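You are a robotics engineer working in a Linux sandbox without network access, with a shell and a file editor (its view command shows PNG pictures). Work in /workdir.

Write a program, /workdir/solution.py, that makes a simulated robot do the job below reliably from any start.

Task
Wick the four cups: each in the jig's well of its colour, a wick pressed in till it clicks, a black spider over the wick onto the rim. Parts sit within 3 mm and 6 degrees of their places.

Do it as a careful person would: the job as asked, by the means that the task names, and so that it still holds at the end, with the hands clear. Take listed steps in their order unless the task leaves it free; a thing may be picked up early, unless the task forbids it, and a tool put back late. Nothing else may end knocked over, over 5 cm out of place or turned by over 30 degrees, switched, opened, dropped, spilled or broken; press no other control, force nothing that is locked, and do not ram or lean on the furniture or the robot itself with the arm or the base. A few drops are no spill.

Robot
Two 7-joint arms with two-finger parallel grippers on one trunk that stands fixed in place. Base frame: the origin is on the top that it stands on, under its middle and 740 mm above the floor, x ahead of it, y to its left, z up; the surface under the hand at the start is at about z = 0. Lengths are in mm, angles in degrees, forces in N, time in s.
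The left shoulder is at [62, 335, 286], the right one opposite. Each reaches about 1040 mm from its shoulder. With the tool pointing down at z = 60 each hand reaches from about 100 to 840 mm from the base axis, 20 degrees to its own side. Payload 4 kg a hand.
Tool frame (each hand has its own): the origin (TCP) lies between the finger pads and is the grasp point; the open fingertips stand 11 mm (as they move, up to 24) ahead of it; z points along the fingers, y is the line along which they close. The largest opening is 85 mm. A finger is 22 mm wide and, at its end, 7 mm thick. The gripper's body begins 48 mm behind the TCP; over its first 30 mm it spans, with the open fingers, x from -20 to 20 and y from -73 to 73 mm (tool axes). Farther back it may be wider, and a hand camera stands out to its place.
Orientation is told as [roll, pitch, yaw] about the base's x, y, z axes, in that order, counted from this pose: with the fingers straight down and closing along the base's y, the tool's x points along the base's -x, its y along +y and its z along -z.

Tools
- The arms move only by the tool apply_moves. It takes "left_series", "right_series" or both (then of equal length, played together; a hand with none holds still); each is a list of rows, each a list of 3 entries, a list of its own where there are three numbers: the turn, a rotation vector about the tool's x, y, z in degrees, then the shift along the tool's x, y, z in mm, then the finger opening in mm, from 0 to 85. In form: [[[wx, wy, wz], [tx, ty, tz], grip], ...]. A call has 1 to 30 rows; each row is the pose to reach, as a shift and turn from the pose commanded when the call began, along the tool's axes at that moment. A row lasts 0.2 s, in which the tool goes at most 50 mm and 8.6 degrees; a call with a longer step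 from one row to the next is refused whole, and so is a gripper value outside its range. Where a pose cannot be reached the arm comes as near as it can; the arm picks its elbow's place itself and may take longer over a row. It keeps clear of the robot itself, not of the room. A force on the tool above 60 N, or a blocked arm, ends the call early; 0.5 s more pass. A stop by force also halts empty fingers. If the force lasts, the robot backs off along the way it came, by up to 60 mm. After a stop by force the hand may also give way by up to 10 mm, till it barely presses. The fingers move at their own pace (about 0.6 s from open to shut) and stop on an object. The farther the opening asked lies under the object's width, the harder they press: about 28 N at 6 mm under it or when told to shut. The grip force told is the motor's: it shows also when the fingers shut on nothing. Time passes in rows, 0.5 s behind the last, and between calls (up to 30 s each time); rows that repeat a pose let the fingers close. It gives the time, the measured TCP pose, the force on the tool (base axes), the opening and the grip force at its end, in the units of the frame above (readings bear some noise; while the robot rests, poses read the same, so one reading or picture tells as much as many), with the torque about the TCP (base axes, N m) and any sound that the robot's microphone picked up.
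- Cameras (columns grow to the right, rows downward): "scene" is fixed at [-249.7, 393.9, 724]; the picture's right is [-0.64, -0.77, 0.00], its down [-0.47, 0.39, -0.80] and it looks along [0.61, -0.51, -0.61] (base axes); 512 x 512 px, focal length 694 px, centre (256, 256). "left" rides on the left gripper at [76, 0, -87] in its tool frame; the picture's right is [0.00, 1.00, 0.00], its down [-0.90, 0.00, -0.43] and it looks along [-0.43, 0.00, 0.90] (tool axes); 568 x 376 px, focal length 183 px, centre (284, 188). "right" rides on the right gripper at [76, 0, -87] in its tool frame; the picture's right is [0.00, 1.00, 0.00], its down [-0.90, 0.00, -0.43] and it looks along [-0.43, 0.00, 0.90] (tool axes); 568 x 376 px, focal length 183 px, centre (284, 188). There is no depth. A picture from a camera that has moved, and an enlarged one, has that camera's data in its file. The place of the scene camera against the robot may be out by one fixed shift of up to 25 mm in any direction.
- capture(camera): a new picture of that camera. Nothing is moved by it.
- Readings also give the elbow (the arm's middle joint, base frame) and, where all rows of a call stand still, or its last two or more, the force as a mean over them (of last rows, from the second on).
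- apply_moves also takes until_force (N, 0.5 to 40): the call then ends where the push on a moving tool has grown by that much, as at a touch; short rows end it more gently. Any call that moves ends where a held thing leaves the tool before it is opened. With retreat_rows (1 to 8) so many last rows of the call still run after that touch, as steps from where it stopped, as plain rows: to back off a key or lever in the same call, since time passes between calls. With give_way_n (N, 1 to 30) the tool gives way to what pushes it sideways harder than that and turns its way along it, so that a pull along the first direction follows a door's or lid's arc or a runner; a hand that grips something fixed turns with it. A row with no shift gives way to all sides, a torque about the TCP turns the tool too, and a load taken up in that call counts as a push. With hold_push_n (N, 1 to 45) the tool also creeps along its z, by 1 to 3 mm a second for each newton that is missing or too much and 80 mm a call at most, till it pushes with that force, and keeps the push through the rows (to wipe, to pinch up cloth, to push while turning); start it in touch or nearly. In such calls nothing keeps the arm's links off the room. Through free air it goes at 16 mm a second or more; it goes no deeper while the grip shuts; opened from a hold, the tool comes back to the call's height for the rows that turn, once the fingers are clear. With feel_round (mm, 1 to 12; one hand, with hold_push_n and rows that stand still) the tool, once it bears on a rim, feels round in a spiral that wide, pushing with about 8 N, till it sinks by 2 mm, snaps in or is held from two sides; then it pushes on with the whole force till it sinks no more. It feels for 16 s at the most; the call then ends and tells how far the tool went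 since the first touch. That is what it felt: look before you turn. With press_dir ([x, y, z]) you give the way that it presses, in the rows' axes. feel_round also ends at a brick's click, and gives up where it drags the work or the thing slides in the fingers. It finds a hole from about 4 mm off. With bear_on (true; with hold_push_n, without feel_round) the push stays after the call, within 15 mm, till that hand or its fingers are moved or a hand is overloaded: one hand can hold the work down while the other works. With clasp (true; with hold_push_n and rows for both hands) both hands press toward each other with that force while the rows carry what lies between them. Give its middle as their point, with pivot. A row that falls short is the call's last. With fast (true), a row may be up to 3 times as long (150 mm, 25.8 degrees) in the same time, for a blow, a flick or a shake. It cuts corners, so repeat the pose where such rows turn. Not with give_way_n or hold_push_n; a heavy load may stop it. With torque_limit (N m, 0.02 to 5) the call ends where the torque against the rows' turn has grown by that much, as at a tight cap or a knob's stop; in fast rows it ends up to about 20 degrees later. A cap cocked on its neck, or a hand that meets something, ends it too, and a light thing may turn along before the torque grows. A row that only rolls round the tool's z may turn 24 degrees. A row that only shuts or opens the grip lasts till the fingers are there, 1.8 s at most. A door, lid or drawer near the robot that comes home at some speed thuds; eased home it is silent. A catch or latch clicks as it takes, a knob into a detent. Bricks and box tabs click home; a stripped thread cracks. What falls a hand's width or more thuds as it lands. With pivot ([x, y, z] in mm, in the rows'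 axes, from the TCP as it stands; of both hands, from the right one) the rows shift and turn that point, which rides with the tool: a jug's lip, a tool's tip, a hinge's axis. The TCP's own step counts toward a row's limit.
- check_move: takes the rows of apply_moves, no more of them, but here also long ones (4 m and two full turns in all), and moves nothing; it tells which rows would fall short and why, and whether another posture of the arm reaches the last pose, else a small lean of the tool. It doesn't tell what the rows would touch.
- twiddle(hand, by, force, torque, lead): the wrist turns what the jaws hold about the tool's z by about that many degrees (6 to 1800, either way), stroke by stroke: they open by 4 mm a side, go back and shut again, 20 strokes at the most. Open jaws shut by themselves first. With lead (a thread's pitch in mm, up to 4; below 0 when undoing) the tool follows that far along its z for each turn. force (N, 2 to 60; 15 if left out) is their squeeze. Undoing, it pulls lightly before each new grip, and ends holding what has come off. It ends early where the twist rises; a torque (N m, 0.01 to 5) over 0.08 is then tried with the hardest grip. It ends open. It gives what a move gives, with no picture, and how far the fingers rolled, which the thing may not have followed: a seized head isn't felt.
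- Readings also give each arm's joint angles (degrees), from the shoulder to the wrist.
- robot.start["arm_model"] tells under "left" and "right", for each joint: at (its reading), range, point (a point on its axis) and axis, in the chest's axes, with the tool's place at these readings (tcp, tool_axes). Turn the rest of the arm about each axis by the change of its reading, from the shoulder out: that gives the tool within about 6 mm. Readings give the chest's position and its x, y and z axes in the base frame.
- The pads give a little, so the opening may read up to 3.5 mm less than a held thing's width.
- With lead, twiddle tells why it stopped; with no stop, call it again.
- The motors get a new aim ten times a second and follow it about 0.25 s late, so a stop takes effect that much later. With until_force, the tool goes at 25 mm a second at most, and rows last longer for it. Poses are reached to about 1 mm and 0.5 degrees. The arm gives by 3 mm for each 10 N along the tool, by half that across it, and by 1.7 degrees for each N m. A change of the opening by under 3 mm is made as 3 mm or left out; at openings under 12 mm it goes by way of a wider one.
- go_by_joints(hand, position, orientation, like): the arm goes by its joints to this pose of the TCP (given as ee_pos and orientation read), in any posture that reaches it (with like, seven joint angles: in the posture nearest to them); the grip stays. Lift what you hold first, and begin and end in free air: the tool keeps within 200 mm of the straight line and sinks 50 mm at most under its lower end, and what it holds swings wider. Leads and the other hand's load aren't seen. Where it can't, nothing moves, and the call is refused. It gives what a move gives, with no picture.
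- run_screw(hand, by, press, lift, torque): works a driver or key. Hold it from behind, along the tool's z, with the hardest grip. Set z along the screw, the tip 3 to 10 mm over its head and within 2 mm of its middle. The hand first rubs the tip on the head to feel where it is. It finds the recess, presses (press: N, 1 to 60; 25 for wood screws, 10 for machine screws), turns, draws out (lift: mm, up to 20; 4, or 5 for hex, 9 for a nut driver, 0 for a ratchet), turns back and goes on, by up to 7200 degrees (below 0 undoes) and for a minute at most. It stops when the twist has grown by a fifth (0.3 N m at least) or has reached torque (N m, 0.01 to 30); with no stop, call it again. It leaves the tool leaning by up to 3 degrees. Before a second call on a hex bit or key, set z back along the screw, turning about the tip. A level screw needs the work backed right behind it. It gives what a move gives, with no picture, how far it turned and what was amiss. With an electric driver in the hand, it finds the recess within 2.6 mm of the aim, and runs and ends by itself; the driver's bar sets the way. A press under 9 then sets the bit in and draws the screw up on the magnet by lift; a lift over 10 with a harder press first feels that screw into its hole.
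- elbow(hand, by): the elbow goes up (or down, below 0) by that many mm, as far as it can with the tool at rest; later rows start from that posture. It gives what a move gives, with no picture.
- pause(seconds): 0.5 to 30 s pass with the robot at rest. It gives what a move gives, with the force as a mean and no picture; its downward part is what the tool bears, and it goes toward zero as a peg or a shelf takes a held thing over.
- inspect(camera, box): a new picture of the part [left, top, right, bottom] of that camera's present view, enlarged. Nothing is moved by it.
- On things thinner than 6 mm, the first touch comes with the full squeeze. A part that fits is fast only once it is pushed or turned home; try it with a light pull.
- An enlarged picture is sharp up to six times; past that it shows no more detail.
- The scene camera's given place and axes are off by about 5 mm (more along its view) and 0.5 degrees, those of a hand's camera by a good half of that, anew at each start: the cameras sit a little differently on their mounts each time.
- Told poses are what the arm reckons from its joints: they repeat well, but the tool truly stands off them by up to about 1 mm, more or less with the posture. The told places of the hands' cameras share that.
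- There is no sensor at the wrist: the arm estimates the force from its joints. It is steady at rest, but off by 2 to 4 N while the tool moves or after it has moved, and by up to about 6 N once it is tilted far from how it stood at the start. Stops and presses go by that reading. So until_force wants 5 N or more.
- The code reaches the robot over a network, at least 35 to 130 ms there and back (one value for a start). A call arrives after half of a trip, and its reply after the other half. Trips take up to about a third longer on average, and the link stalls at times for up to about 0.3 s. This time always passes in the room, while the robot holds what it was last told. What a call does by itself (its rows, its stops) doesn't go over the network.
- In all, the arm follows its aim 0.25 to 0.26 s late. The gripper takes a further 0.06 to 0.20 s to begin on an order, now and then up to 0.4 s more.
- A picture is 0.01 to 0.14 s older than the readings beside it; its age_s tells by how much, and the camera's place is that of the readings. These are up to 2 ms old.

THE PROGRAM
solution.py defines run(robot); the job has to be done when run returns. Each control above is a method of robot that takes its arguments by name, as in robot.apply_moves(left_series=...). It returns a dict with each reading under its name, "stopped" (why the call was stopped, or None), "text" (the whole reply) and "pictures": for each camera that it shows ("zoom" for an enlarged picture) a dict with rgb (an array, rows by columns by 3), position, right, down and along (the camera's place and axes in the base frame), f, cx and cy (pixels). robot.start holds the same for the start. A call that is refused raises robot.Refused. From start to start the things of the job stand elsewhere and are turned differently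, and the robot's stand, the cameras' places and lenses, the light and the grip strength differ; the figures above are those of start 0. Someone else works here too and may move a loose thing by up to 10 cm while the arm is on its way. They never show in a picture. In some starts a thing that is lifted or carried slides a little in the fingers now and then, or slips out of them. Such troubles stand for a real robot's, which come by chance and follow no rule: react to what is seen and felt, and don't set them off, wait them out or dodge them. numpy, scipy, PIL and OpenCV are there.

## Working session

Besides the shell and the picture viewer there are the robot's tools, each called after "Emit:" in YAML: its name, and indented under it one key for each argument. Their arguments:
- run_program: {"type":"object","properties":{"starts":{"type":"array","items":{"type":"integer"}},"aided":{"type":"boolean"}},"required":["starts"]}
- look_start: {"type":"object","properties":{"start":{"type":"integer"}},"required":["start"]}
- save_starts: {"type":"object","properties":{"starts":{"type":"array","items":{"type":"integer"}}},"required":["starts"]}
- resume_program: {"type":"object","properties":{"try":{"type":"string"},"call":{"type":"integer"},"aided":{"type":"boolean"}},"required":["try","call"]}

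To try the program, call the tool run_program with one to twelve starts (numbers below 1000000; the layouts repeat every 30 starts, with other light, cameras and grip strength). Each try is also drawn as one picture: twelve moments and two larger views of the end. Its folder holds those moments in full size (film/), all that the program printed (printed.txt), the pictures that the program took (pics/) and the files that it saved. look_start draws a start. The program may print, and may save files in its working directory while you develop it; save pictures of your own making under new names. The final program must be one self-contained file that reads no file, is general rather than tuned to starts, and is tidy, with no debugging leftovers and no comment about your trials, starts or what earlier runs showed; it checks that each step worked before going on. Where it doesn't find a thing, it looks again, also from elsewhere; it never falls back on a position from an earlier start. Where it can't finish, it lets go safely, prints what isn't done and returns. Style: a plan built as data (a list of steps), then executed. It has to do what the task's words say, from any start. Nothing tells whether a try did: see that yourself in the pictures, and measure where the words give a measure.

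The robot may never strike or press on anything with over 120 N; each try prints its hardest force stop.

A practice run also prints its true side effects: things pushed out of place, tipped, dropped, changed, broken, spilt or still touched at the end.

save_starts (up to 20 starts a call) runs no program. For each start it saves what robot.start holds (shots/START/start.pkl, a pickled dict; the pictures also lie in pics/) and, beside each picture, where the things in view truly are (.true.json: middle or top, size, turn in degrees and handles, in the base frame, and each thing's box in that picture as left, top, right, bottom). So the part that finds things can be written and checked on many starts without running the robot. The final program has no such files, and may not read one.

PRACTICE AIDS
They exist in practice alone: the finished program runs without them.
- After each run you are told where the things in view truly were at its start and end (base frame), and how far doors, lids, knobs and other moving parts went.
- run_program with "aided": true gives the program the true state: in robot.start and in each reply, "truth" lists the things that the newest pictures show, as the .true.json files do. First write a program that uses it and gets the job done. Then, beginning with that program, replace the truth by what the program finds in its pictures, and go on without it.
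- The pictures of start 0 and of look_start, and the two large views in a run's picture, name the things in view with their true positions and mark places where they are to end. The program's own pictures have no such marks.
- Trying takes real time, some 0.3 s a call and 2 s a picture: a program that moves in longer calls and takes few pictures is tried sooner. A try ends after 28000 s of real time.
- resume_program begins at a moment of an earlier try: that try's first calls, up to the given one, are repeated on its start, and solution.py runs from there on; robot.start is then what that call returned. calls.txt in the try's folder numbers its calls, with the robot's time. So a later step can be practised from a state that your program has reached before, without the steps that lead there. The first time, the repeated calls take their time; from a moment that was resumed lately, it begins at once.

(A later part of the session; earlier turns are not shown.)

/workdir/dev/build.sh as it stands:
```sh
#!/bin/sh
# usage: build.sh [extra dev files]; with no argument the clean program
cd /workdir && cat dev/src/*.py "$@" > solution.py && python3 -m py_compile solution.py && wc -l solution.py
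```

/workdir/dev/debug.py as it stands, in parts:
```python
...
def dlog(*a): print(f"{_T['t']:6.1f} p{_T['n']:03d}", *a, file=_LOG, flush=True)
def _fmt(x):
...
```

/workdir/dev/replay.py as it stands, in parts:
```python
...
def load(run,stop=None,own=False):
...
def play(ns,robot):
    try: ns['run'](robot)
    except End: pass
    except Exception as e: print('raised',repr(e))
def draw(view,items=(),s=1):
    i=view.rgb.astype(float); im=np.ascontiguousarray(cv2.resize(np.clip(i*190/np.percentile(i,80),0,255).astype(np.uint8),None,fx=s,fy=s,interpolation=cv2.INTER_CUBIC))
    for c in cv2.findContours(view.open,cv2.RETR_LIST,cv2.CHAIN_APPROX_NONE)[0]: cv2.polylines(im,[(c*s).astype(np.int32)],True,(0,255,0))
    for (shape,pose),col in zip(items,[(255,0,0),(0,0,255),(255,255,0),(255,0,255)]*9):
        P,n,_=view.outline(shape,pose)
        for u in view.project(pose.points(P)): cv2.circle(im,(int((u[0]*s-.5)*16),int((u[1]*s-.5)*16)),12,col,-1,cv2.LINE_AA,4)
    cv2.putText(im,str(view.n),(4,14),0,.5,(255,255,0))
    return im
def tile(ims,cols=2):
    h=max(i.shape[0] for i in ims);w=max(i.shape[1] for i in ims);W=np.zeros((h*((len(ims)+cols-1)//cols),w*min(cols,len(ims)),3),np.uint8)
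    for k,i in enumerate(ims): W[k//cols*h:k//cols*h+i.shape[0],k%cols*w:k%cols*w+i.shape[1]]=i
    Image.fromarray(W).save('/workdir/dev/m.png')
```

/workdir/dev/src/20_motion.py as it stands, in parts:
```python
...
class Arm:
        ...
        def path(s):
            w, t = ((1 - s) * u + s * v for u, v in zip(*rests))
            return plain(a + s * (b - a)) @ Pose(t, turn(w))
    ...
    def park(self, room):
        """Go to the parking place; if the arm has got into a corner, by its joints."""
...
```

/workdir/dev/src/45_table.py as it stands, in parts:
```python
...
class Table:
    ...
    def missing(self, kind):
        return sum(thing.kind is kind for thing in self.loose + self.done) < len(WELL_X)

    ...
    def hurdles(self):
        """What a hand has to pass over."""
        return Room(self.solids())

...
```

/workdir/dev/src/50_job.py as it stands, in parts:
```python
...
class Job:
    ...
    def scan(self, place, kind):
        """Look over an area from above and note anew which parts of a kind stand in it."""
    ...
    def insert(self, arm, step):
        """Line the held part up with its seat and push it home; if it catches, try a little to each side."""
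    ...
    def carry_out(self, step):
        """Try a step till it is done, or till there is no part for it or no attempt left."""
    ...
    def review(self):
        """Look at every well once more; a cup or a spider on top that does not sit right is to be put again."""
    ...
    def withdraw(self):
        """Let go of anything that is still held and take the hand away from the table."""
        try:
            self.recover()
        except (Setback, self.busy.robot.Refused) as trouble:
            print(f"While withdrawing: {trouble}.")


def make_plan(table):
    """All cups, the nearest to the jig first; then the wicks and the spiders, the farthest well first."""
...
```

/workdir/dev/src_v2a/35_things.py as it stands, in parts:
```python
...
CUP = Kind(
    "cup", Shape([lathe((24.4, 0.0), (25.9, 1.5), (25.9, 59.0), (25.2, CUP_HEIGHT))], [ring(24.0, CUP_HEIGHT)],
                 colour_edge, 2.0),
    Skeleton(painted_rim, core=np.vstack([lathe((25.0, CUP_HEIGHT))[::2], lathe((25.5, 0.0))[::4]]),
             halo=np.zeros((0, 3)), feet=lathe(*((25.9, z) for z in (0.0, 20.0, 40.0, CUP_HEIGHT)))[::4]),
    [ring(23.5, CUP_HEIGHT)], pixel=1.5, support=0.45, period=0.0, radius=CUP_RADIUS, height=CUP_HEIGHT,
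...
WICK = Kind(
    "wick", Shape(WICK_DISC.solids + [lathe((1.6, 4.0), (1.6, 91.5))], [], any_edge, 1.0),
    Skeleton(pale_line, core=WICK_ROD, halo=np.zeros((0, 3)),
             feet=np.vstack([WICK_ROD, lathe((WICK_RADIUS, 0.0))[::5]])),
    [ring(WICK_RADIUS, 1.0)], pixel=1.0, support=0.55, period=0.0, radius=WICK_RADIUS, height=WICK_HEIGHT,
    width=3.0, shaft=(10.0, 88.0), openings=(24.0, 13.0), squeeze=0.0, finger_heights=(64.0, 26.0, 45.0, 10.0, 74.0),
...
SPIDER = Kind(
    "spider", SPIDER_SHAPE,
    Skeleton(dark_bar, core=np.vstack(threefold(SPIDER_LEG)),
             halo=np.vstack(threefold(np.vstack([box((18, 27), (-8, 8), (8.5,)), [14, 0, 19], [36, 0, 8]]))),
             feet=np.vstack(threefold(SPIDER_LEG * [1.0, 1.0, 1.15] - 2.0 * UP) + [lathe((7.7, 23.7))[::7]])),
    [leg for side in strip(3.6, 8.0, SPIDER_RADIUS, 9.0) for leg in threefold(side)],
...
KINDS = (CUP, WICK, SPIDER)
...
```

```bash
cd /workdir; cat > dev/t_stuck.py <<'E'
def test(job, robot):
    for arm in job.arms.values():
        arm.aim = arm.pose; arm.holds = None
        arm.parked_joints = np.array([-32.8, -5.0, -28.3, 106.4, -2.3, 78.0, 4.9])
    arm = job.arms['left']
    arm.park(job.table.hurdles()); dlog(_fmt(arm), arm.joints)
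    job.arms['right'].park(job.table.hurdles()); dlog(_fmt(job.arms['right']), job.arms['right'].joints)
E
cat > dev/t_rest.py <<'E'
def test(job, robot):
    t = job.table
    kinds = [CUP] if not t.done else [WICK, SPIDER]
    side = 1 if not t.done else -1
    t.loose = []
    for arm in [job.busy] + [a for a in job.arms.values() if a is not job.busy]:
        arm.holds = None; arm.parked_joints = arm.joints; arm.park(t.hurdles()); arm.parked_joints = arm.joints
    for board, kind in product(t.boards, KINDS):
        if t.missing(kind) and (board.mean(0)[1] > 0) == (kind is CUP): job.scan(board.mean(0), kind)
    for kind in kinds:
        t.lost_at[kind] = t.jig.p + [30, 110 * side, 0]
    for step in [s for s in make_plan(t) if s.kind in kinds]:
        job.carry_out(step)
    job.review(); job.withdraw()
    print('done:', len(t.done))
E
python3 dev/snap.py dev/t_stuck.py 013_start2:399
```

```text
1858 solution.py
```

Emit:
resume_program:
  try: "040_start2"
  call: 565

```text
start 2: the program ran to its end; ended at 667 s after 5 calls; force stops 0; side effects: none; picture: runs/041_start2/film.png
truly, at the start (base frame, mm): wicking jig middle [256.0, 130.0, 16.0], turned -14.0 degrees; candle cup middle [240.0, 363.0, 38.0], turned -100.0 degrees; wick spider middle [265.0, -190.0, 20.0], turned 21.0 degrees; candle cup middle [342.0, 434.0, 38.0], turned -100.0 degrees; wick spider middle [244.0, -268.0, 20.0], turned -90.0 degrees; candle cup middle [255.0, 449.0, 38.0], turned -100.0 degrees; wick spider middle [336.0, -186.0, 20.0], turned -90.0 degrees; candle cup middle [327.0, 348.0, 38.0], turned -100.0 degrees; wick spider middle [336.0, -268.0, 20.0], turned -90.0 degrees; stiff wick middle [218.0, -117.0, 54.0], turned -90.0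 degrees; stiff wick middle [266.0, -117.0, 54.0], turned -90.0 degrees; stiff wick middle [314.0, -117.0, 54.0], turned -90.0 degrees; stiff wick middle [362.0, -117.0, 54.0], turned -90.0 degrees; wicking leaflet middle [543.0, 105.0, 133.0], turned -92.0 degrees; cup board middle [291.0, 398.0, 4.0], turned -100.0 degrees; wick board middle [290.0, -202.0, 4.0], turned -90.0 degrees
truly, at the end (base frame, mm): wicking jig middle [256.0, 130.0, 16.0], turned -14.0 degrees; candle cup middle [145.0, 166.0, 44.0], turned 171.0 degrees; wick spider middle [214.0, 144.0, 79.0], turned 116.0 degrees; candle cup middle [220.0, 147.0, 44.0], turned -159.0 degrees; wick spider middle [309.0, -147.0, 20.0], turned -65.0 degrees; candle cup middle [296.0, 128.0, 44.0], turned -174.0 degrees; wick spider middle [182.0, 148.0, 47.0], turned -97.0 degrees; candle cup middle [371.0, 109.0, 44.0], turned -144.0 degrees; wick spider middle [380.0, 96.0, 79.0], turned -18.0 degrees; stiff wick middle [313.0, 8.0, 6.0], turned -69.0 degrees; stiff wick middle [335.0, -240.0, 14.0], turned -117.0 degrees; stiff wick middle [316.0, -6.0, 7.0], turned 167.0 degrees; cup board middle [291.0, 398.0, 4.0], turned -100.0 degrees; wick board middle [290.0, -202.0, 4.0], turned -90.0 degrees
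```

```bash
cd /workdir; cat runs/041_start2/dev.log | cut -c1-250; cat runs/041_start2/printed.txt;  tail -6 runs/041_start2/calls.txt
```

```text
 659.5 p000     SHORT left [612.1 -67.  135.7  46.2   0.4] [ 65.1  49.   -3.2  62.9   2.3  68.5 -47.2]
 659.5 p001     SHORT right [266.    0.2 329.9  -0.3  -0.2] [ -2.   -5.3  -0.7 107.3   0.   77.9   1.2]
 659.5 p002 restored 013_start2:399
 660.5 p003     SHORT left [612.2 -67.  135.7  46.2   0.4] [ 65.1  49.   -3.2  62.9   2.3  68.5 -47.2]
 665.6 p004 l[330.1 419.4 330.4] w85.3 [-25.8  -3.   -6.6 105.1  -0.5  77.8  19.3]
 667.0 p005 r[ 330.4 -420.7  329.4] w85.3 [ -9.   -3.2   9.1 105.5   0.6  77.8  18. ]
 667.0 p005 END cpu 0
565 659.5 s apply_moves
566 659.6 s capture
567 659.7 s capture
568 660.5 s apply_moves
569 665.6 s go_by_joints
570 667.0 s apply_moves
```

```bash
cd /workdir; dev/build.sh dev/debug.py
```

```text
1836 solution.py
```

Emit:
run_program:
  starts: [53,34,59,46,50,32,42,57]

```text
start 53: the program ran to its end; ended at 620 s after 571 calls; force stops 0; side effects: none; picture: runs/042_start53/film.png
truly, at the start (base frame, mm): wicking jig middle [298.0, -108.0, 16.0], turned 75.0 degrees; candle cup middle [299.0, 143.0, 38.0], turned -80.0 degrees; wick spider middle [294.0, -386.0, 20.0], turned -90.0 degrees; candle cup middle [370.0, 245.0, 38.0], turned -80.0 degrees; wick spider middle [294.0, -468.0, 20.0], turned -90.0 degrees; candle cup middle [284.0, 229.0, 38.0], turned -80.0 degrees; wick spider middle [371.0, -382.0, 20.0], turned -42.0 degrees; candle cup middle [386.0, 158.0, 38.0], turned -80.0 degrees; wick spider middle [386.0, -468.0, 20.0], turned -90.0 degrees; stiff wick middle [268.0, -317.0, 54.0], turned -90.0 degrees; stiff wick middle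 [316.0, -317.0, 54.0], turned -90.0 degrees; stiff wick middle [364.0, -317.0, 54.0], turned -90.0 degrees; stiff wick middle [412.0, -317.0, 54.0], turned -90.0 degrees; wicking leaflet middle [594.0, -83.0, 133.0], turned -97.0 degrees; wick board middle [340.0, -402.0, 4.0], turned -90.0 degrees; cup board middle [335.0, 194.0, 4.0], turned -80.0 degrees
truly, at the end (base frame, mm): wicking jig middle [298.0, -108.0, 16.0], turned 75.0 degrees; candle cup middle [260.0, -219.0, 44.0], turned -110.0 degrees; wick spider middle [325.0, 11.0, 79.0], turned -45.0 degrees; candle cup middle [280.0, -143.0, 44.0], turned -125.0 degrees; wick spider middle [284.0, -139.0, 79.0], turned -46.0 degrees; candle cup middle [301.0, -68.0, 44.0], turned -110.0 degrees; wick spider middle [305.0, -63.0, 79.0], turned -45.0 degrees; candle cup middle [321.0, 6.0, 44.0], turned -95.0 degrees; wick spider middle [265.0, -215.0, 79.0], turned -44.0 degrees; stiff wick middle [301.0, -68.0, 65.0], turned -38.0 degrees; stiff wick middle [321.0, 6.0, 65.0], turned -33.0 degrees; stiff wick middle [280.0, -143.0, 65.0], turned -46.0 degrees; stiff wick middle [260.0, -219.0, 65.0], turned -59.0 degrees; wick board middle [340.0, -402.0, 4.0], turned -90.0 degrees; cup board middle [335.0, 194.0, 4.0], turned -80.0 degrees

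start 34: the program ran to its end; ended at 685 s after 578 calls; force stops 0; side effects: none; picture: runs/042_start34/film.png
truly, at the start (base frame, mm): wicking jig middle [258.0, 85.0, 16.0], turned -122.0 degrees; candle cup middle [286.0, 344.0, 38.0], turned -88.0 degrees; wick spider middle [294.0, -186.0, 20.0], turned -90.0 degrees; candle cup middle [371.0, 435.0, 38.0], turned -88.0 degrees; wick spider middle [279.0, -261.0, 20.0], turned -170.0 degrees; candle cup middle [283.0, 432.0, 38.0], turned -88.0 degrees; wick spider middle [386.0, -186.0, 20.0], turned -90.0 degrees; candle cup middle [374.0, 347.0, 38.0], turned -88.0 degrees; wick spider middle [386.0, -268.0, 20.0], turned -90.0 degrees; stiff wick middle [268.0, -117.0, 54.0], turned -90.0 degrees; stiff wick middle [316.0, -117.0, 54.0], turned -90.0 degrees; stiff wick middle [364.0, -117.0, 54.0], turned -90.0 degrees; stiff wick middle [412.0, -117.0, 54.0], turned -90.0 degrees; wick board middle [340.0, -202.0, 4.0], turned -90.0 degrees; wicking leaflet middle [581.0, 124.0, 133.0], turned -97.0 degrees; cup board middle [329.0, 389.0, 4.0], turned -88.0 degrees
truly, at the end (base frame, mm): wicking jig middle [258.0, 85.0, 16.0], turned -122.0 degrees; candle cup middle [327.0, 180.0, 44.0], turned -106.0 degrees; wick spider middle [327.0, 186.0, 79.0], turned -3.0 degrees; candle cup middle [287.0, 113.0, 44.0], turned 180.0 degrees; wick spider middle [248.0, 46.0, 79.0], turned -124.0 degrees; candle cup middle [243.0, 49.0, 44.0], turned 164.0 degrees; wick spider middle [288.0, 119.0, 79.0], turned -2.0 degrees; candle cup middle [201.0, -17.0, 44.0], turned -152.0 degrees; wick spider middle [201.0, -12.0, 79.0], turned -3.0 degrees; stiff wick middle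 [287.0, 113.0, 65.0], turned -78.0 degrees; stiff wick middle [327.0, 180.0, 65.0], turned -78.0 degrees; stiff wick middle [243.0, 49.0, 65.0], turned -55.0 degrees; stiff wick middle [201.0, -17.0, 65.0], turned -41.0 degrees; cup board middle [329.0, 389.0, 4.0], turned -88.0 degrees; wick board middle [340.0, -202.0, 4.0], turned -90.0 degrees

start 59: the program ran to its end; ended at 627 s after 556 calls; force stops 0; side effects: none; picture: runs/042_start59/film.png
truly, at the start (base frame, mm): wicking jig middle [317.0, -120.0, 16.0], turned 139.0 degrees; candle cup middle [294.0, 150.0, 38.0], turned -88.0 degrees; wick spider middle [294.0, -386.0, 20.0], turned -90.0 degrees; candle cup middle [379.0, 240.0, 38.0], turned -88.0 degrees; wick spider middle [294.0, -468.0, 20.0], turned -90.0 degrees; candle cup middle [291.0, 238.0, 38.0], turned -88.0 degrees; wick spider middle [386.0, -386.0, 20.0], turned -90.0 degrees; candle cup middle [382.0, 152.0, 38.0], turned -88.0 degrees; wick spider middle [386.0, -468.0, 20.0], turned -90.0 degrees; stiff wick middle [268.0, -317.0, 54.0], turned -90.0 degrees; stiff wick middle [316.0, -317.0, 54.0], turned -90.0 degrees; stiff wick middle [364.0, -317.0, 54.0], turned -90.0 degrees; stiff wick middle [412.0, -317.0, 54.0], turned -90.0 degrees; wicking leaflet middle [609.0, -100.0, 133.0], turned -92.0 degrees; wick board middle [340.0, -402.0, 4.0], turned -90.0 degrees; cup board middle [336.0, 195.0, 4.0], turned -88.0 degrees
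truly, at the end (base frame, mm): wicking jig middle [317.0, -120.0, 16.0], turned 139.0 degrees; candle cup middle [401.0, -203.0, 44.0], turned -99.0 degrees; wick spider middle [222.0, -44.0, 79.0], turned 19.0 degrees; candle cup middle [341.0, -152.0, 44.0], turned -130.0 degrees; wick spider middle [399.0, -197.0, 79.0], turned 19.0 degrees; candle cup middle [283.0, -101.0, 44.0], turned -115.0 degrees; wick spider middle [281.0, -95.0, 79.0], turned 18.0 degrees; candle cup middle [224.0, -49.0, 44.0], turned -129.0 degrees; wick spider middle [346.0, -154.0, 79.0], turned -101.0 degrees; stiff wick middle [224.0, -49.0, 65.0], turned -27.0 degrees; stiff wick middle [283.0, -101.0, 65.0], turned -39.0 degrees; stiff wick middle [341.0, -152.0, 65.0], turned -56.0 degrees; stiff wick middle [401.0, -203.0, 65.0], turned -70.0 degrees; wick board middle [340.0, -402.0, 4.0], turned -90.0 degrees; cup board middle [336.0, 195.0, 4.0], turned -88.0 degrees

start 46: the program ran to its end; ended at 651 s after 583 calls; force stops 0; side effects: none; picture: runs/042_start46/film.png
truly, at the start (base frame, mm): wicking jig middle [208.0, 99.0, 16.0], turned 0.0 degrees; candle cup middle [183.0, 337.0, 38.0], turned -84.0 degrees; wick spider middle [194.0, -186.0, 20.0], turned -90.0 degrees; candle cup middle [262.0, 433.0, 38.0], turned -84.0 degrees; wick spider middle [194.0, -268.0, 20.0], turned -90.0 degrees; candle cup middle [174.0, 424.0, 38.0], turned -84.0 degrees; wick spider middle [286.0, -186.0, 20.0], turned -90.0 degrees; candle cup middle [271.0, 345.0, 38.0], turned -84.0 degrees; wick spider middle [286.0, -268.0, 20.0], turned -90.0 degrees; stiff wick middle [168.0, -117.0, 54.0], turned -90.0 degrees; stiff wick middle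 [216.0, -117.0, 54.0], turned -90.0 degrees; stiff wick middle [264.0, -117.0, 54.0], turned -90.0 degrees; stiff wick middle [312.0, -117.0, 54.0], turned -90.0 degrees; wicking leaflet middle [497.0, 96.0, 133.0], turned -88.0 degrees; wick board middle [240.0, -202.0, 4.0], turned -90.0 degrees; cup board middle [222.0, 385.0, 4.0], turned -84.0 degrees
truly, at the end (base frame, mm): wicking jig middle [208.0, 99.0, 16.0], turned 0.0 degrees; candle cup middle [90.0, 107.0, 44.0], turned -100.0 degrees; wick spider middle [90.0, 113.0, 79.0], turned 0.0 degrees; candle cup middle [168.0, 108.0, 44.0], turned -159.0 degrees; wick spider middle [173.0, 104.0, 79.0], turned -121.0 degrees; candle cup middle [246.0, 106.0, 44.0], turned -159.0 degrees; wick spider middle [330.0, 104.0, 79.0], turned -119.0 degrees; candle cup middle [325.0, 107.0, 44.0], turned -130.0 degrees; wick spider middle [247.0, 112.0, 79.0], turned 0.0 degrees; stiff wick middle [90.0, 107.0, 65.0], turned -67.0 degrees; stiff wick middle [168.0, 108.0, 65.0], turned -83.0 degrees; stiff wick middle [246.0, 106.0, 65.0], turned -75.0 degrees; stiff wick middle [325.0, 107.0, 65.0], turned -83.0 degrees; cup board middle [222.0, 385.0, 4.0], turned -84.0 degrees; wick board middle [240.0, -202.0, 4.0], turned -90.0 degrees; wicking leaflet middle [497.0, 96.0, 133.0], turned -88.0 degrees

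start 50: the program ran to its end; ended at 629 s after 568 calls; force stops 0; side effects: none; picture: runs/042_start50/film.png
truly, at the start (base frame, mm): wicking jig middle [175.0, -47.0, 16.0], turned -90.0 degrees; candle cup middle [184.0, 193.0, 38.0], turned -95.0 degrees; wick spider middle [191.0, -334.0, 20.0], turned -95.0 degrees; candle cup middle [280.0, 272.0, 38.0], turned -95.0 degrees; wick spider middle [185.0, -415.0, 20.0], turned -95.0 degrees; candle cup middle [193.0, 280.0, 38.0], turned -95.0 degrees; wick spider middle [283.0, -341.0, 20.0], turned -95.0 degrees; candle cup middle [272.0, 184.0, 38.0], turned -95.0 degrees; wick spider middle [276.0, -423.0, 20.0], turned -95.0 degrees; stiff wick middle [171.0, -263.0, 54.0], turned -95.0 degrees; stiff wick middle [219.0, -267.0, 54.0], turned -95.0 degrees; stiff wick middle [267.0, -271.0, 54.0], turned -95.0 degrees; stiff wick middle [315.0, -275.0, 54.0], turned -95.0 degrees; wicking leaflet middle [491.0, -41.0, 133.0], turned -98.0 degrees; wick board middle [236.0, -353.0, 4.0], turned -95.0 degrees; cup board middle [232.0, 232.0, 4.0], turned -95.0 degrees
truly, at the end (base frame, mm): wicking jig middle [175.0, -47.0, 16.0], turned -90.0 degrees; candle cup middle [182.0, 70.0, 44.0], turned -111.0 degrees; wick spider middle [188.0, 70.0, 79.0], turned -89.0 degrees; candle cup middle [183.0, -7.0, 44.0], turned -155.0 degrees; wick spider middle [180.0, -80.0, 79.0], turned 30.0 degrees; candle cup middle [183.0, -86.0, 44.0], turned -141.0 degrees; wick spider middle [180.0, -2.0, 79.0], turned 30.0 degrees; candle cup middle [184.0, -164.0, 44.0], turned -141.0 degrees; wick spider middle [180.0, -159.0, 79.0], turned 30.0 degrees; stiff wick middle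 [182.0, 70.0, 65.0], turned -35.0 degrees; stiff wick middle [183.0, -7.0, 65.0], turned -41.0 degrees; stiff wick middle [183.0, -86.0, 65.0], turned -51.0 degrees; stiff wick middle [184.0, -164.0, 65.0], turned -37.0 degrees; wick board middle [236.0, -353.0, 4.0], turned -95.0 degrees; cup board middle [232.0, 233.0, 4.0], turned -95.0 degrees

start 32: the program ran to its end; ended at 931 s after 751 calls; force stops 0; side effects: none; picture: runs/042_start32/film.png
truly, at the start (base frame, mm): wicking jig middle [256.0, 130.0, 16.0], turned -14.0 degrees; candle cup middle [240.0, 363.0, 38.0], turned -100.0 degrees; wick spider middle [265.0, -190.0, 20.0], turned 20.0 degrees; candle cup middle [342.0, 434.0, 38.0], turned -100.0 degrees; wick spider middle [244.0, -268.0, 20.0], turned -90.0 degrees; candle cup middle [255.0, 449.0, 38.0], turned -100.0 degrees; wick spider middle [336.0, -186.0, 20.0], turned -90.0 degrees; candle cup middle [327.0, 347.0, 38.0], turned -100.0 degrees; wick spider middle [336.0, -268.0, 20.0], turned -90.0 degrees; stiff wick middle [218.0, -117.0, 54.0], turned -90.0 degrees; stiff wick middle [266.0, -117.0, 54.0], turned -90.0 degrees; stiff wick middle [314.0, -117.0, 54.0], turned -90.0 degrees; stiff wick middle [362.0, -117.0, 54.0], turned -90.0 degrees; wicking leaflet middle [543.0, 105.0, 133.0], turned -92.0 degrees; wick board middle [290.0, -202.0, 4.0], turned -90.0 degrees; cup board middle [291.0, 398.0, 4.0], turned -100.0 degrees
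truly, at the end (base frame, mm): wicking jig middle [256.0, 130.0, 16.0], turned -14.0 degrees; candle cup middle [144.0, 166.0, 44.0], turned 171.0 degrees; wick spider middle [366.0, 109.0, 79.0], turned 106.0 degrees; candle cup middle [220.0, 148.0, 44.0], turned -159.0 degrees; wick spider middle [222.0, 155.0, 79.0], turned -14.0 degrees; candle cup middle [296.0, 129.0, 44.0], turned -173.0 degrees; wick spider middle [145.0, 172.0, 79.0], turned -15.0 degrees; candle cup middle [372.0, 110.0, 44.0], turned -87.0 degrees; wick spider middle [298.0, 135.0, 79.0], turned -14.0 degrees; stiff wick middle [144.0, 166.0, 65.0], turned -80.0 degrees; stiff wick middle [220.0, 148.0, 65.0], turned -59.0 degrees; stiff wick middle [296.0, 129.0, 65.0], turned -77.0 degrees; stiff wick middle [372.0, 110.0, 65.0], turned -52.0 degrees; cup board middle [291.0, 398.0, 4.0], turned -100.0 degrees; wick board middle [290.0, -202.0, 4.0], turned -90.0 degrees
With the cup for the purple well: the left hand: stopped in row 7 (left hand): the held thing left the tool; the commanded pose is now the measured one.
With the spider for the pink well: there is no room to put the spider down as it is held.

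start 42: the program ran to its end; ended at 672 s after 613 calls; force stops 0; side effects: none; picture: runs/042_start42/film.png
truly, at the start (base frame, mm): wicking jig middle [225.0, -47.0, 16.0], turned -90.0 degrees; candle cup middle [227.0, 207.0, 38.0], turned -88.0 degrees; wick spider middle [245.0, -331.0, 20.0], turned -91.0 degrees; candle cup middle [313.0, 298.0, 38.0], turned -88.0 degrees; wick spider middle [244.0, -413.0, 20.0], turned -91.0 degrees; candle cup middle [225.0, 295.0, 38.0], turned -88.0 degrees; wick spider middle [343.0, -336.0, 20.0], turned -10.0 degrees; candle cup middle [315.0, 210.0, 38.0], turned -88.0 degrees; wick spider middle [336.0, -415.0, 20.0], turned -91.0 degrees; stiff wick middle [221.0, -261.0, 54.0], turned -91.0 degrees; stiff wick middle [269.0, -263.0, 54.0], turned -91.0 degrees; stiff wick middle [317.0, -264.0, 54.0], turned -91.0 degrees; stiff wick middle [365.0, -265.0, 54.0], turned -91.0 degrees; wicking leaflet middle [552.0, -8.0, 133.0], turned -90.0 degrees; wick board middle [291.0, -348.0, 4.0], turned -91.0 degrees; cup board middle [270.0, 253.0, 4.0], turned -88.0 degrees
truly, at the end (base frame, mm): wicking jig middle [225.0, -47.0, 16.0], turned -90.0 degrees; candle cup middle [232.0, 71.0, 44.0], turned -99.0 degrees; wick spider middle [229.0, 76.0, 79.0], turned 31.0 degrees; candle cup middle [233.0, -7.0, 44.0], turned -132.0 degrees; wick spider middle [230.0, -80.0, 79.0], turned 30.0 degrees; candle cup middle [233.0, -85.0, 44.0], turned -149.0 degrees; wick spider middle [230.0, -3.0, 79.0], turned 30.0 degrees; candle cup middle [233.0, -163.0, 44.0], turned -131.0 degrees; wick spider middle [231.0, -158.0, 79.0], turned 29.0 degrees; stiff wick middle [232.0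, 71.0, 65.0], turned -53.0 degrees; stiff wick middle [233.0, -7.0, 65.0], turned -49.0 degrees; stiff wick middle [233.0, -85.0, 65.0], turned -50.0 degrees; stiff wick middle [233.0, -163.0, 65.0], turned -67.0 degrees; wick board middle [291.0, -348.0, 4.0], turned -91.0 degrees; cup board middle [270.0, 253.0, 4.0], turned -88.0 degrees
With the wick for the pink well: the wick does not sit in the fingers as it should.

start 57: the program ran to its end; ended at 635 s after 576 calls; force stops 0; side effects: none; picture: runs/042_start57/film.png
truly, at the start (base frame, mm): wicking jig middle [275.0, -47.0, 16.0], turned -90.0 degrees; candle cup middle [278.0, 200.0, 38.0], turned -83.0 degrees; wick spider middle [305.0, -333.0, 20.0], turned -94.0 degrees; candle cup middle [355.0, 298.0, 38.0], turned -83.0 degrees; wick spider middle [292.0, -406.0, 20.0], turned 172.0 degrees; candle cup middle [268.0, 287.0, 38.0], turned -83.0 degrees; wick spider middle [397.0, -338.0, 20.0], turned -94.0 degrees; candle cup middle [365.0, 210.0, 38.0], turned -83.0 degrees; wick spider middle [392.0, -420.0, 20.0], turned -94.0 degrees; stiff wick middle [283.0, -262.0, 54.0], turned -94.0 degrees; stiff wick middle [331.0, -265.0, 54.0], turned -94.0 degrees; stiff wick middle [379.0, -268.0, 54.0], turned -94.0 degrees; stiff wick middle [427.0, -271.0, 54.0], turned -94.0 degrees; wicking leaflet middle [593.0, -29.0, 133.0], turned -88.0 degrees; wick board middle [350.0, -351.0, 4.0], turned -94.0 degrees; cup board middle [317.0, 249.0, 4.0], turned -83.0 degrees
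truly, at the end (base frame, mm): wicking jig middle [275.0, -47.0, 16.0], turned -90.0 degrees; candle cup middle [283.0, 71.0, 44.0], turned -98.0 degrees; wick spider middle [289.0, 71.0, 79.0], turned -89.0 degrees; candle cup middle [283.0, -7.0, 44.0], turned -144.0 degrees; wick spider middle [290.0, -85.0, 79.0], turned -90.0 degrees; candle cup middle [284.0, -85.0, 44.0], turned -128.0 degrees; wick spider middle [290.0, -7.0, 79.0], turned -90.0 degrees; candle cup middle [283.0, -164.0, 44.0], turned -128.0 degrees; wick spider middle [289.0, -164.0, 79.0], turned -91.0 degrees; stiff wick middle [283.0, 71.0, 65.0], turned -49.0 degrees; stiff wick middle [283.0, -7.0, 65.0], turned -50.0 degrees; stiff wick middle [284.0, -85.0, 65.0], turned -68.0 degrees; stiff wick middle [283.0, -164.0, 65.0], turned -64.0 degrees; wick board middle [350.0, -351.0, 4.0], turned -94.0 degrees; cup board middle [316.0, 249.0, 4.0], turned -83.0 degrees
```

```bash
cd /workdir; grep -n -B12 -A22 "no room" runs/042_start32/dev.log | cut -c1-230 | head -70; echo; grep -B8 -A10 "does not sit" runs/042_start42/dev.log | cut -c1-230
```

```text
 240.4 p225 aim_at [233.9  -7.7  14. ] yaw-0.0 
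 246.1 p230 lower above -0.3 F[-0.2 -0.2 -1.6] 
 249.4 p234 is_home True the cup for the teal well teal cup@[234.4  -7.7  14.4] yaw-0 lean0.4 s0.74 seat [233.9  -7.7  14. ] yaw-0.0 
 262.8 p247 scan [ 220. -262.] [ wick@[ 364.9 -266.     8. ] yaw0 lean0.0 s0.87,  wick@[ 268.7 -263.9    8.1] yaw0 lean0.0 s0.87,  wick@[ 316.9 -265.     8.2] yaw0 lean0.0 s0.86,  wick@[ 220.3 -262.8    7.3] yaw0 lean0.0 s0.86] 
 262.8 p247 plan  wick@[ 220.3 -262.8    7.3] yaw0 lean0.0 s0.86 -> cost8 right open24 tcp@[ 2.4  1.4 90.1] to [233.9  70.3  19. ] yaw30.0 lean0 polar[528.  66. 109.  -6.  16.] from polar[262.  26.  97.   4.  16.] roll0.00 
 267.1 p251 measure  wick@[ 219.7 -263.1    6.3] yaw-0 lean0.3 s0.86 
 275.1 p259 measure  wick@[ 219.3 -263.1    6.5] yaw-0 lean0.0 s0.86 
 279.9 p264 take r[ 221.6 -261.6   96.7] w3.3 
 290.2 p272   ! the wick does not sit in the fingers as it should
 298.2 p278 lower above 22.4 F[ 0.7  1.  -1.4] 
 305.9 p282 recover r[ 329.4 -420.8  330.3] w84.9 lost [('wick', array([319.9,  29.1,  68.4]))] 
 312.2 p287 scan [320.  29.] [ wick@[319.2  15.2   0. ] yaw0 lean0.0 s0.85,  wick@[ 364.9 -266.     8. ] yaw0 lean0.0 s0.87,  wick@[ 268.7 -263.9    8.1] yaw0 lean0.0 s0.87,  wick@[ 316.9 -265.     8.2] yaw0 lean0.0 s0.86] 
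 315.5 p292 scan [319.  15.] [ wick@[319.2  15.    0.1] yaw0 lean0.0 s0.79,  wick@[ 364.9 -266.     8. ] yaw0 lean0.0 s0.87,  wick@[ 268.7 -263.9    8.1] yaw0 lean0.0 s0.87,  wick@[ 316.9 -265.     8.2] yaw0 lean0.0 s0.86] 
 315.5 p292 plan  wick@[319.2  15.    0.1] yaw0 lean0.0 s0.79 -> cost0 right open24 tcp@[ 0.  0. 88.] to [233.9  70.3  19. ] yaw-0.0 lean0 polar[440.  67. 107.  -7.  -0.] from polar[434.  54.  88.   6.  -0.] roll0.00 
 320.4 p296 measure  wick@[319.1  14.7  -0.7] yaw-0 lean0.5 s0.79 
 328.3 p304 measure  wick@[319.3  14.9  -0.6] yaw-0 lean0.4 s0.79 
 329.5 p305 take r[318.5  15.5  87.5] w2.7 
 334.0 p309 in hand shift [ 0.5  0.5 -1.3] turn [ 0.3 -0.2  0.1]
 335.2 p311 aim_at [233.2  70.4  19. ] yaw-0.0 
```

```bash
cd /workdir; grep -n "" runs/042_start32/dev.log | sed -n '8,200p' | grep -v "measure \|aim_at\|heard" | cut -c1-250 | awk 'NR<=26 || NR>=62'
```

```text
8:  86.6 p066 calibrate True [ 2.  -6.3  2.2] jig [256.9 130.2   0. ] yaw-13.8 ['pink', 'teal', 'orange', 'purple'] 
9:  86.6 p066 survey leaflet [447.3 105.7   0. ] yaw-1.6 boards [array([ 290.3, -200.9]), array([291.1, 398.1])] cpu3
10:  97.5 p077 scan [291. 398.] [teal cup@[342.  434.    8.4] yaw0 lean0.0 s0.96, orange cup@[255.4 448.8   8.2] yaw0 lean0.0 s0.83, purple cup@[327.2 347.4   8.3] yaw0 lean0.0 s0.75, pink cup@[240.5 362.2   8.3] yaw0 lean0.0 s0.64] 
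11: 107.6 p090 scan [327. 347.] [orange cup@[255.2 448.8   8.2] yaw0 lean0.0 s0.78, teal cup@[342.1 433.9   8.4] yaw0 lean0.0 s0.76, purple cup@[327.3 347.3   8.1] yaw0 lean0.0 s0.76, pink cup@[240.7 362.1   8.5] yaw0 lean0.0 s0.66] 
12: 107.6 p090 is_home False the cup for the purple well purple cup@[327.3 347.3   8.1] yaw0 lean0.0 s0.76 seat [372.4 110.   14. ] yaw76.2 
13: 107.6 p090 plan purple cup@[327.3 347.3   8.1] yaw0 lean0.0 s0.76 -> cost1 left open66 tcp@[ 0.7  0.2 55.8] to [372.4 110.   14. ] yaw-43.8 lean0 polar[406. -36.  70.   7.   4.] from polar[287.   4.  64.  11.   4.] roll0.00 
16: 123.4 p103 take l[328.2 347.6  64.3] w52.2 
17: 126.5 p105     STOP stopped in row 7 (left hand): the held thing left the tool; the commanded pose is now the  [364.3 275.2  86.9] 45.9
18: 135.3 p111 recover l[330.6 419.3 329.5] w84.7 lost [('cup', array([363.6, 275.2,  61.1]))] 
19: 147.4 p126 scan [364. 275.] [teal cup@[341.8 434.1   7.9] yaw0 lean0.0 s0.73, pink cup@[240.3 362.1   8. ] yaw0 lean0.0 s0.68, orange cup@[255.2 448.8   8.2] yaw0 lean0.0 s0.78] 
20: 170.8 p140 search [364. 275.  61.] r150.0 [purple cup@[355.7 300.3  10.7] yaw174 lean24.5 s0.58, teal cup@[422.7 121.7  57.5] yaw-103 lean91.4 s0.54, orange cup@[298.  112.3  35.2] yaw66 lean94.6 s0.31] cpu5
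21: 179.7 p142     SHORT left [295.3   3.5 156.9  35.3   8.1] [-153.   -15.8 -136.6  125.1  -17.5   52.3  -11.1]
22: 192.7 p152     SHORT left [269.9 -20.8 157.5 -68.3   7.9] [-127.   -12.  -135.7  129.4   -0.9   43.1   80.5]
23: 200.2 p157     SHORT left [350.5 -12.8 157.1   3.5   8. ] [-167.6  -17.9 -174.4  117.1   -1.8   53.1    3.6]
24: 202.2 p160 search [354. 288.  38.] r45.0 [purple cup@[355.  300.    9.4] yaw168 lean24.1 s0.73] cpu4
25: 219.3 p178 scan [353. 288.] [orange cup@[254.6 448.8   8. ] yaw0 lean0.0 s0.77, teal cup@[341.3 434.    7.6] yaw0 lean0.0 s0.72, pink cup@[239.6 362.    7.8] yaw0 lean0.0 s0.69, purple cup@[355.  300.    9.4] yaw168 lean24.1 s0.73] 
26: 219.3 p178 is_home False the cup for the purple well purple cup@[355.  300.    9.4] yaw168 lean24.1 s0.73 seat [372.4 110.   14. ] yaw76.2 
27: 219.3 p178 plan purple cup@[355.  300.    9.4] yaw168 lean24.1 s0.73 -> cost10 left open66 tcp@[ 0.1 -1.5 56.4] to [372.4 110.   14. ] yaw-163.8 lean0 polar[349. -32.  70. -40.  -8.] from polar[309. -27.  62. -73.  16.] roll-0.00 
30: 241.8 p196 take l[351.8 279.1  61. ] w51.4 
31: 247.9 p201 in hand shift [ 1.4 -0.2 -0.3] turn [ 0.6  0.3 -0.1]
33: 253.7 p206 lower above -0.5 F[0.3 1.9 1.8] 
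34: 257.5 p210 is_home True the cup for the purple well purple cup@[372.1 108.6  13.6] yaw76 lean0.1 s0.82 seat [371.8 108.9  14. ] yaw76.2 
35: 270.6 p224 scan [240. 362.] [teal cup@[341.9 434.1   8.4] yaw0 lean0.0 s0.85, orange cup@[255.1 448.9   8.4] yaw0 lean0.0 s0.80, pink cup@[240.5 362.3   8.4] yaw0 lean0.0 s0.74] 
36: 270.6 p224 is_home False the cup for the pink well pink cup@[240.5 362.3   8.4] yaw0 lean0.0 s0.74 seat [144.5 164.7  14. ] yaw76.2 
37: 270.6 p224 plan pink cup@[240.5 362.3   8.4] yaw0 lean0.0 s0.74 -> cost8 left open66 tcp@[ 2.7  1.5 57.3] to [144.5 164.7  14. ] yaw-88.8 lean0 polar[277. -62.  71.   4.  16.] from polar[265.  16.  66.  14.  16.] roll0.00 
40: 290.4 p241 take l[243.1 363.7  64.9] w51.4 
95: 552.4 p461 press True F[-0.6 -2.7 11. ] foot [296.4 129.7  18.5] 
96: 561.2 p469 scan [ 362. -116.] [ wick@[ 362.5 -116.5    8.3] yaw0 lean0.0 s0.88] 
97: 561.2 p469 plan  wick@[ 362.5 -116.5    8.3] yaw0 lean0.0 s0.88 -> cost0 right open24 tcp@[ 0.  0. 88.] to [371.9 109.7  19. ] yaw31.2 lean0 polar[542.  55. 107.   6.  -0.] from polar[372.  36.  96.  -6.  -0.] roll0.00 
100: 576.4 p482 take r[ 362.2 -117.2   94.1] w3.0 
101: 582.7 p486 in hand shift [-0.1  0.2  0.3] turn [-0.1  0.   0.1]
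103: 591.8 p493 lower above 1.2 F[0.4 0.  1.4] 
105: 595.6 p497 press True F[-1.4 -2.3 10.1] foot [372.9 110.8  19. ] 
106: 609.2 p511 scan [ 268. -195.] [ spider@[ 330.5 -267.2    8.7] yaw0 lean0.0 s0.83,  spider@[ 238.6 -267.4    8. ] yaw-0 lean0.0 s0.71,  spider@[ 330.5 -185.4   10.3] yaw0 lean0.0 s0.70,  spider@[ 253.6 -145.6    8.9] yaw110 lean0.0 s0.58] 
107: 609.2 p511 is_home False the spider for the pink well  spider@[ 253.6 -145.6    8.9] yaw110 lean0.0 s0.58 seat [144.7 165.6  67. ] yaw76.2 
108: 609.2 p511 plan  spider@[ 253.6 -145.6    8.9] yaw110 lean0.0 s0.58 -> cost19 right open30 tcp@[ 0.4 -1.3 36.7] to [144.7 165.6  67. ] yaw-163.8 lean0 polar[525.  82. 104.  39.   4.] from polar[292.  44.  46.  -9.   4.] roll0.00 
111: 624.9 p524 take r[ 254.6 -145.1   44.7] w15.2 
112: 633.2 p528 in hand shift [-0.2 -0.7  1.3] turn [-0.1  0.1 -0.1]
114: 642.1 p533 lower above -1.5 F[0.  0.1 5. ] 
115: 651.1 p538 recover r[ 329.4 -420.1  331. ] w85.1 lost [('spider', array([217.5,  13.9,  11. ]))] 
116: 656.2 p541 scan [218.  14.] [ spider@[ 330.5 -267.2    8.7] yaw0 lean0.0 s0.83,  spider@[ 238.6 -267.4    8. ] yaw-0 lean0.0 s0.71,  spider@[ 330.5 -185.4   10.3] yaw0 lean0.0 s0.70] 
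117: 669.0 p550 search [218.  14.  11.] r150.0 [ spider@[217.9  13.7  -0.8] yaw20 lean1.8 s0.48] cpu4
118: 694.5 p567 search [218.  14.  12.] r45.0 [ spider@[218.2  13.9  -0.2] yaw-100 lean0.2 s0.60] cpu5
119: 704.0 p571 scan [218.  14.] [ spider@[ 330.5 -267.2    8.7] yaw0 lean0.0 s0.83,  spider@[ 238.6 -267.4    8. ] yaw-0 lean0.0 s0.71,  spider@[ 330.5 -185.4   10.3] yaw0 lean0.0 s0.70] 
120: 704.0 p571 is_home False the spider for the pink well  spider@[ 330.5 -185.4   10.3] yaw0 lean0.0 s0.70 seat [144.7 165.6  67. ] yaw76.2 
121: 704.0 p571 plan  spider@[ 330.5 -185.4   10.3] yaw0 lean0.0 s0.70 -> cost17 right open30 tcp@[ 1.3  0.4 36.7] to [144.7 165.6  67. ] yaw76.2 lean0 polar[530.  81. 104.  10.   4.] from polar[330.  28.  47. -13.   4.] roll0.00 
124: 727.1 p589 take r[ 331.5 -186.    43.1] w15.2 
125: 737.4 p594 in hand shift [-0.6 -0.5 -0.8] turn [-0.3  1.2 -0.6]
127: 746.9 p602 lower above -0.9 F[ 2.2 -0.7  6.7] 
128: 748.0 p604 in hand shift [-0.2 -0.   0.1] turn [-0.1  0.7 -1. ]
129: 753.7 p609 is_home True the spider for the pink well  spider@[142.6 165.7  65.9] yaw75 lean1.1 s0.75 seat [144.7 165.6  67. ] yaw76.2 
130: 762.8 p616 scan [ 239. -267.] [ spider@[ 239.  -267.4    8.6] yaw-0 lean0.0 s0.67,  spider@[ 330.8 -267.2   10.3] yaw-0 lean0.0 s0.66] 
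131: 762.8 p616 is_home False the spider for the teal well  spider@[ 239.  -267.4    8.6] yaw-0 lean0.0 s0.67 seat [220.4 147.   67. ] yaw76.2 
132: 762.8 p616 plan  spider@[ 239.  -267.4    8.6] yaw-0 lean0.0 s0.67 -> cost28 right open30 tcp@[ 5.5  0.  38.1] to [220.4 147.   67. ] yaw76.2 lean0 polar[598.  72. 105.   4.  16.] from polar[276.  14.  47. -14.  16.] roll0.00 
135: 782.2 p633 take r[ 244.  -267.8   45.9] w15.9 
136: 793.3 p638 in hand shift [-0.5 -0.4  0.4] turn [-0.   0.6 -0.1]
138: 802.1 p645 lower above -1.2 F[-0.9 -1.8  0.2] 
139: 803.2 p647 in hand shift [-0.4 -0.  -0.6] turn [ 0.3  0.6 -8.3]
140: 806.5 p650 lower above -0.3 F[ 1.2 -1.   2.8] 
141: 810.3 p654 is_home True the spider for the teal well  spider@[219.6 149.5  66.5] yaw76 lean0.1 s0.84 seat [220.4 147.   67. ] yaw76.2 
142: 817.6 p659 scan [ 331. -267.] [ spider@[ 331.  -267.6    9.4] yaw-0 lean0.0 s0.65] 
143: 817.6 p659 is_home False the spider for the orange well  spider@[ 331.  -267.6    9.4] yaw-0 lean0.0 s0.65 seat [296.2 128.3  67. ] yaw76.2 
144: 817.6 p659 plan  spider@[ 331.  -267.6    9.4] yaw-0 lean0.0 s0.65 -> cost17 right open30 tcp@[ 1.4  0.  36.7] to [296.2 128.3  67. ] yaw76.2 lean0 polar[542.  64. 104.  12.   4.] from polar[300.  13.  46. -13.   4.] roll0.00 
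147: 837.4 p676 take r[ 332.4 -267.9   44.1] w15.9 
148: 847.5 p681 in hand shift [-0.5 -0.6  0.1] turn [0.1 0.3 0. ]
150: 856.2 p688 lower above -0.9 F[ 1.3 -1.3  1.5] 
151: 857.4 p690 in hand shift [-0.2  0.3 -0.2] turn [-0.  -0.6 -0.2]
152: 861.5 p694 is_home True the spider for the orange well  spider@[296.4 129.8  66.8] yaw76 lean0.8 s0.88 seat [296.2 128.3  67. ] yaw76.2 
153: 872.6 p700 scan [256. 130.] [ spider@[219.7  13.7   1.3] yaw20 lean0.0 s0.59] 
154: 872.6 p700 is_home False the spider for the purple well  spider@[219.7  13.7   1.3] yaw20 lean0.0 s0.59 seat [371.9 109.7  67. ] yaw76.2 
155: 872.6 p700 plan  spider@[219.7  13.7   1.3] yaw20 lean0.0 s0.59 -> cost14 left open30 tcp@[ 0.  0. 36.] to [371.9 109.7  67. ] yaw76.2 lean0 polar[383. -36. 103.   7.  -0.] from polar[358. -64.  37. -21.  -0.] roll0.00 
158: 893.1 p718 take l[218.6  13.7  35.6] w15.9 
159: 898.8 p722 in hand shift [ 0.4  0.1 -0.4] turn [ 0.8 -0.3  0.5]
161: 907.6 p729 lower above 0.1 F[2.1 1.4 0.6] 
162: 908.8 p731 in hand shift [-0.   0.1 -0.1] turn [ 0.2 -0.3  0.2]
163: 913.0 p735 is_home True the spider for the purple well  spider@[372.6 109.9  67.7] yaw76 lean0.7 s0.77 seat [371.9 109.7  67. ] yaw76.2 
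164: 916.7 p739 is_home True the spider for the purple well  spider@[372.3 110.9  66.3] yaw76 lean1.4 s0.73 seat [371.9 109.7  67. ] yaw76.2 
165: 920.2 p742 is_home True the spider for the pink well  spider@[143.7 166.3  67.3] yaw76 lean0.2 s0.74 seat [144.7 165.6  67. ] yaw76.2 
166: 923.0 p745 is_home True the spider for the teal well  spider@[220.6 149.2  67.4] yaw77 lean1.2 s0.72 seat [220.4 147.   67. ] yaw76.2 
167: 925.8 p748 is_home True the spider for the orange well  spider@[297.  129.7  66.6] yaw76 lean1.2 s0.72 seat [296.2 128.3  67. ] yaw76.2 
168: 930.5 p751 recover l[329.6 420.8 331.6] w85.1 lost [] 
169: 930.5 p751 END cpu 59
```

```bash
cd /workdir; python3 - <<'E'
import sys; sys.path.insert(0,'/workdir/dev')
from replay import *
ns,r=load('042_start42',stop=273,own=True); play(ns,r)
V=ns['VIEWS']; print(sorted(V))
arm=ns['JOB'].arms['right']
tile([cv2.resize(draw(V[k],[(ns['WICK'].shape,arm.load.pose)]),None,fx=1,fy=1) for k in sorted(V)[-4:]],2)
for n,name,kw,rep in r.log[262:283]: print(n,name,rep.get('right_ee_pos'),rep.get('right_width'),rep.get('right_force'),rep.get('stopped'),rep.get('heard'))
E
```

```text
With the wick for the pink well: the wick does not sit in the fingers as it should.
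[155, 157, 159, 163, 170, 181, 183, 194, 198, 200, 204, 212, 223, 225, 234, 239, 241, 243, 245, 247, 251, 259, 268, 270, 272]
262 apply_moves [221.9, -262.0, 96.8] 24.0 [0.8, 1.3, -2.4] None None
263 pause [221.9, -262.0, 96.7] 24.0 [0.8, 1.3, -2.4] None None
264 apply_moves [221.6, -261.6, 96.7] 3.3 [0.4, 1.0, -2.2] None None
265 apply_moves [221.6, -261.6, 119.5] 3.3 [1.1, 0.4, -1.6] None None
266 apply_moves [237.2, 72.6, 174.9] 3.6 [0.9, 0.5, -2.1] None None
267 pause [237.5, 72.3, 175.3] 3.6 [0.5, 0.7, -2.1] None None
268 inspect None None None None None
269 pause [237.6, 72.3, 175.2] 3.6 [0.7, 0.7, -2.0] None None
270 inspect None None None None None
271 pause [237.5, 72.3, 175.2] 3.6 [0.6, 0.7, -2.0] None None
272 inspect None None None None None
273 pause [237.5, 72.3, 175.3] 3.6 [0.6, 0.6, -1.9] None None
274 apply_moves [237.6, 72.5, 176.4] 3.6 [0.6, 1.0, -2.6] None None
275 apply_moves [321.1, 29.7, 137.9] 2.7 [1.3, 0.4, -1.6] None None
276 apply_moves [321.2, 30.5, 120.2] 2.7 [0.1, 1.0, -0.4] None None
277 apply_moves [321.2, 30.9, 112.6] 2.7 [0.7, 0.5, -0.9] stopped in row 4 (right hand): the force on the tool changed by as much as was asked; the commanded pose now lies on the row's line, as far along as the tool got None
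278 apply_moves [321.7, 31.4, 112.5] 2.7 [0.7, 1.0, -1.4] stopped in row 3 (right hand): the force on the tool changed by as much as was asked; the commanded pose now lies on the row's line, as far along as the tool got None
279 apply_moves [321.3, 30.1, 112.5] 24.0 [0.5, 1.5, -1.4] None None
280 apply_moves [321.1, 30.5, 177.8] 24.0 [0.8, 0.6, -2.6] None None
281 apply_moves [321.1, 30.6, 177.4] 24.0 [0.9, 0.7, -2.5] None None
282 apply_moves [329.4, -420.8, 330.3] 84.9 [0.5, 0.4, -1.2] None None
```

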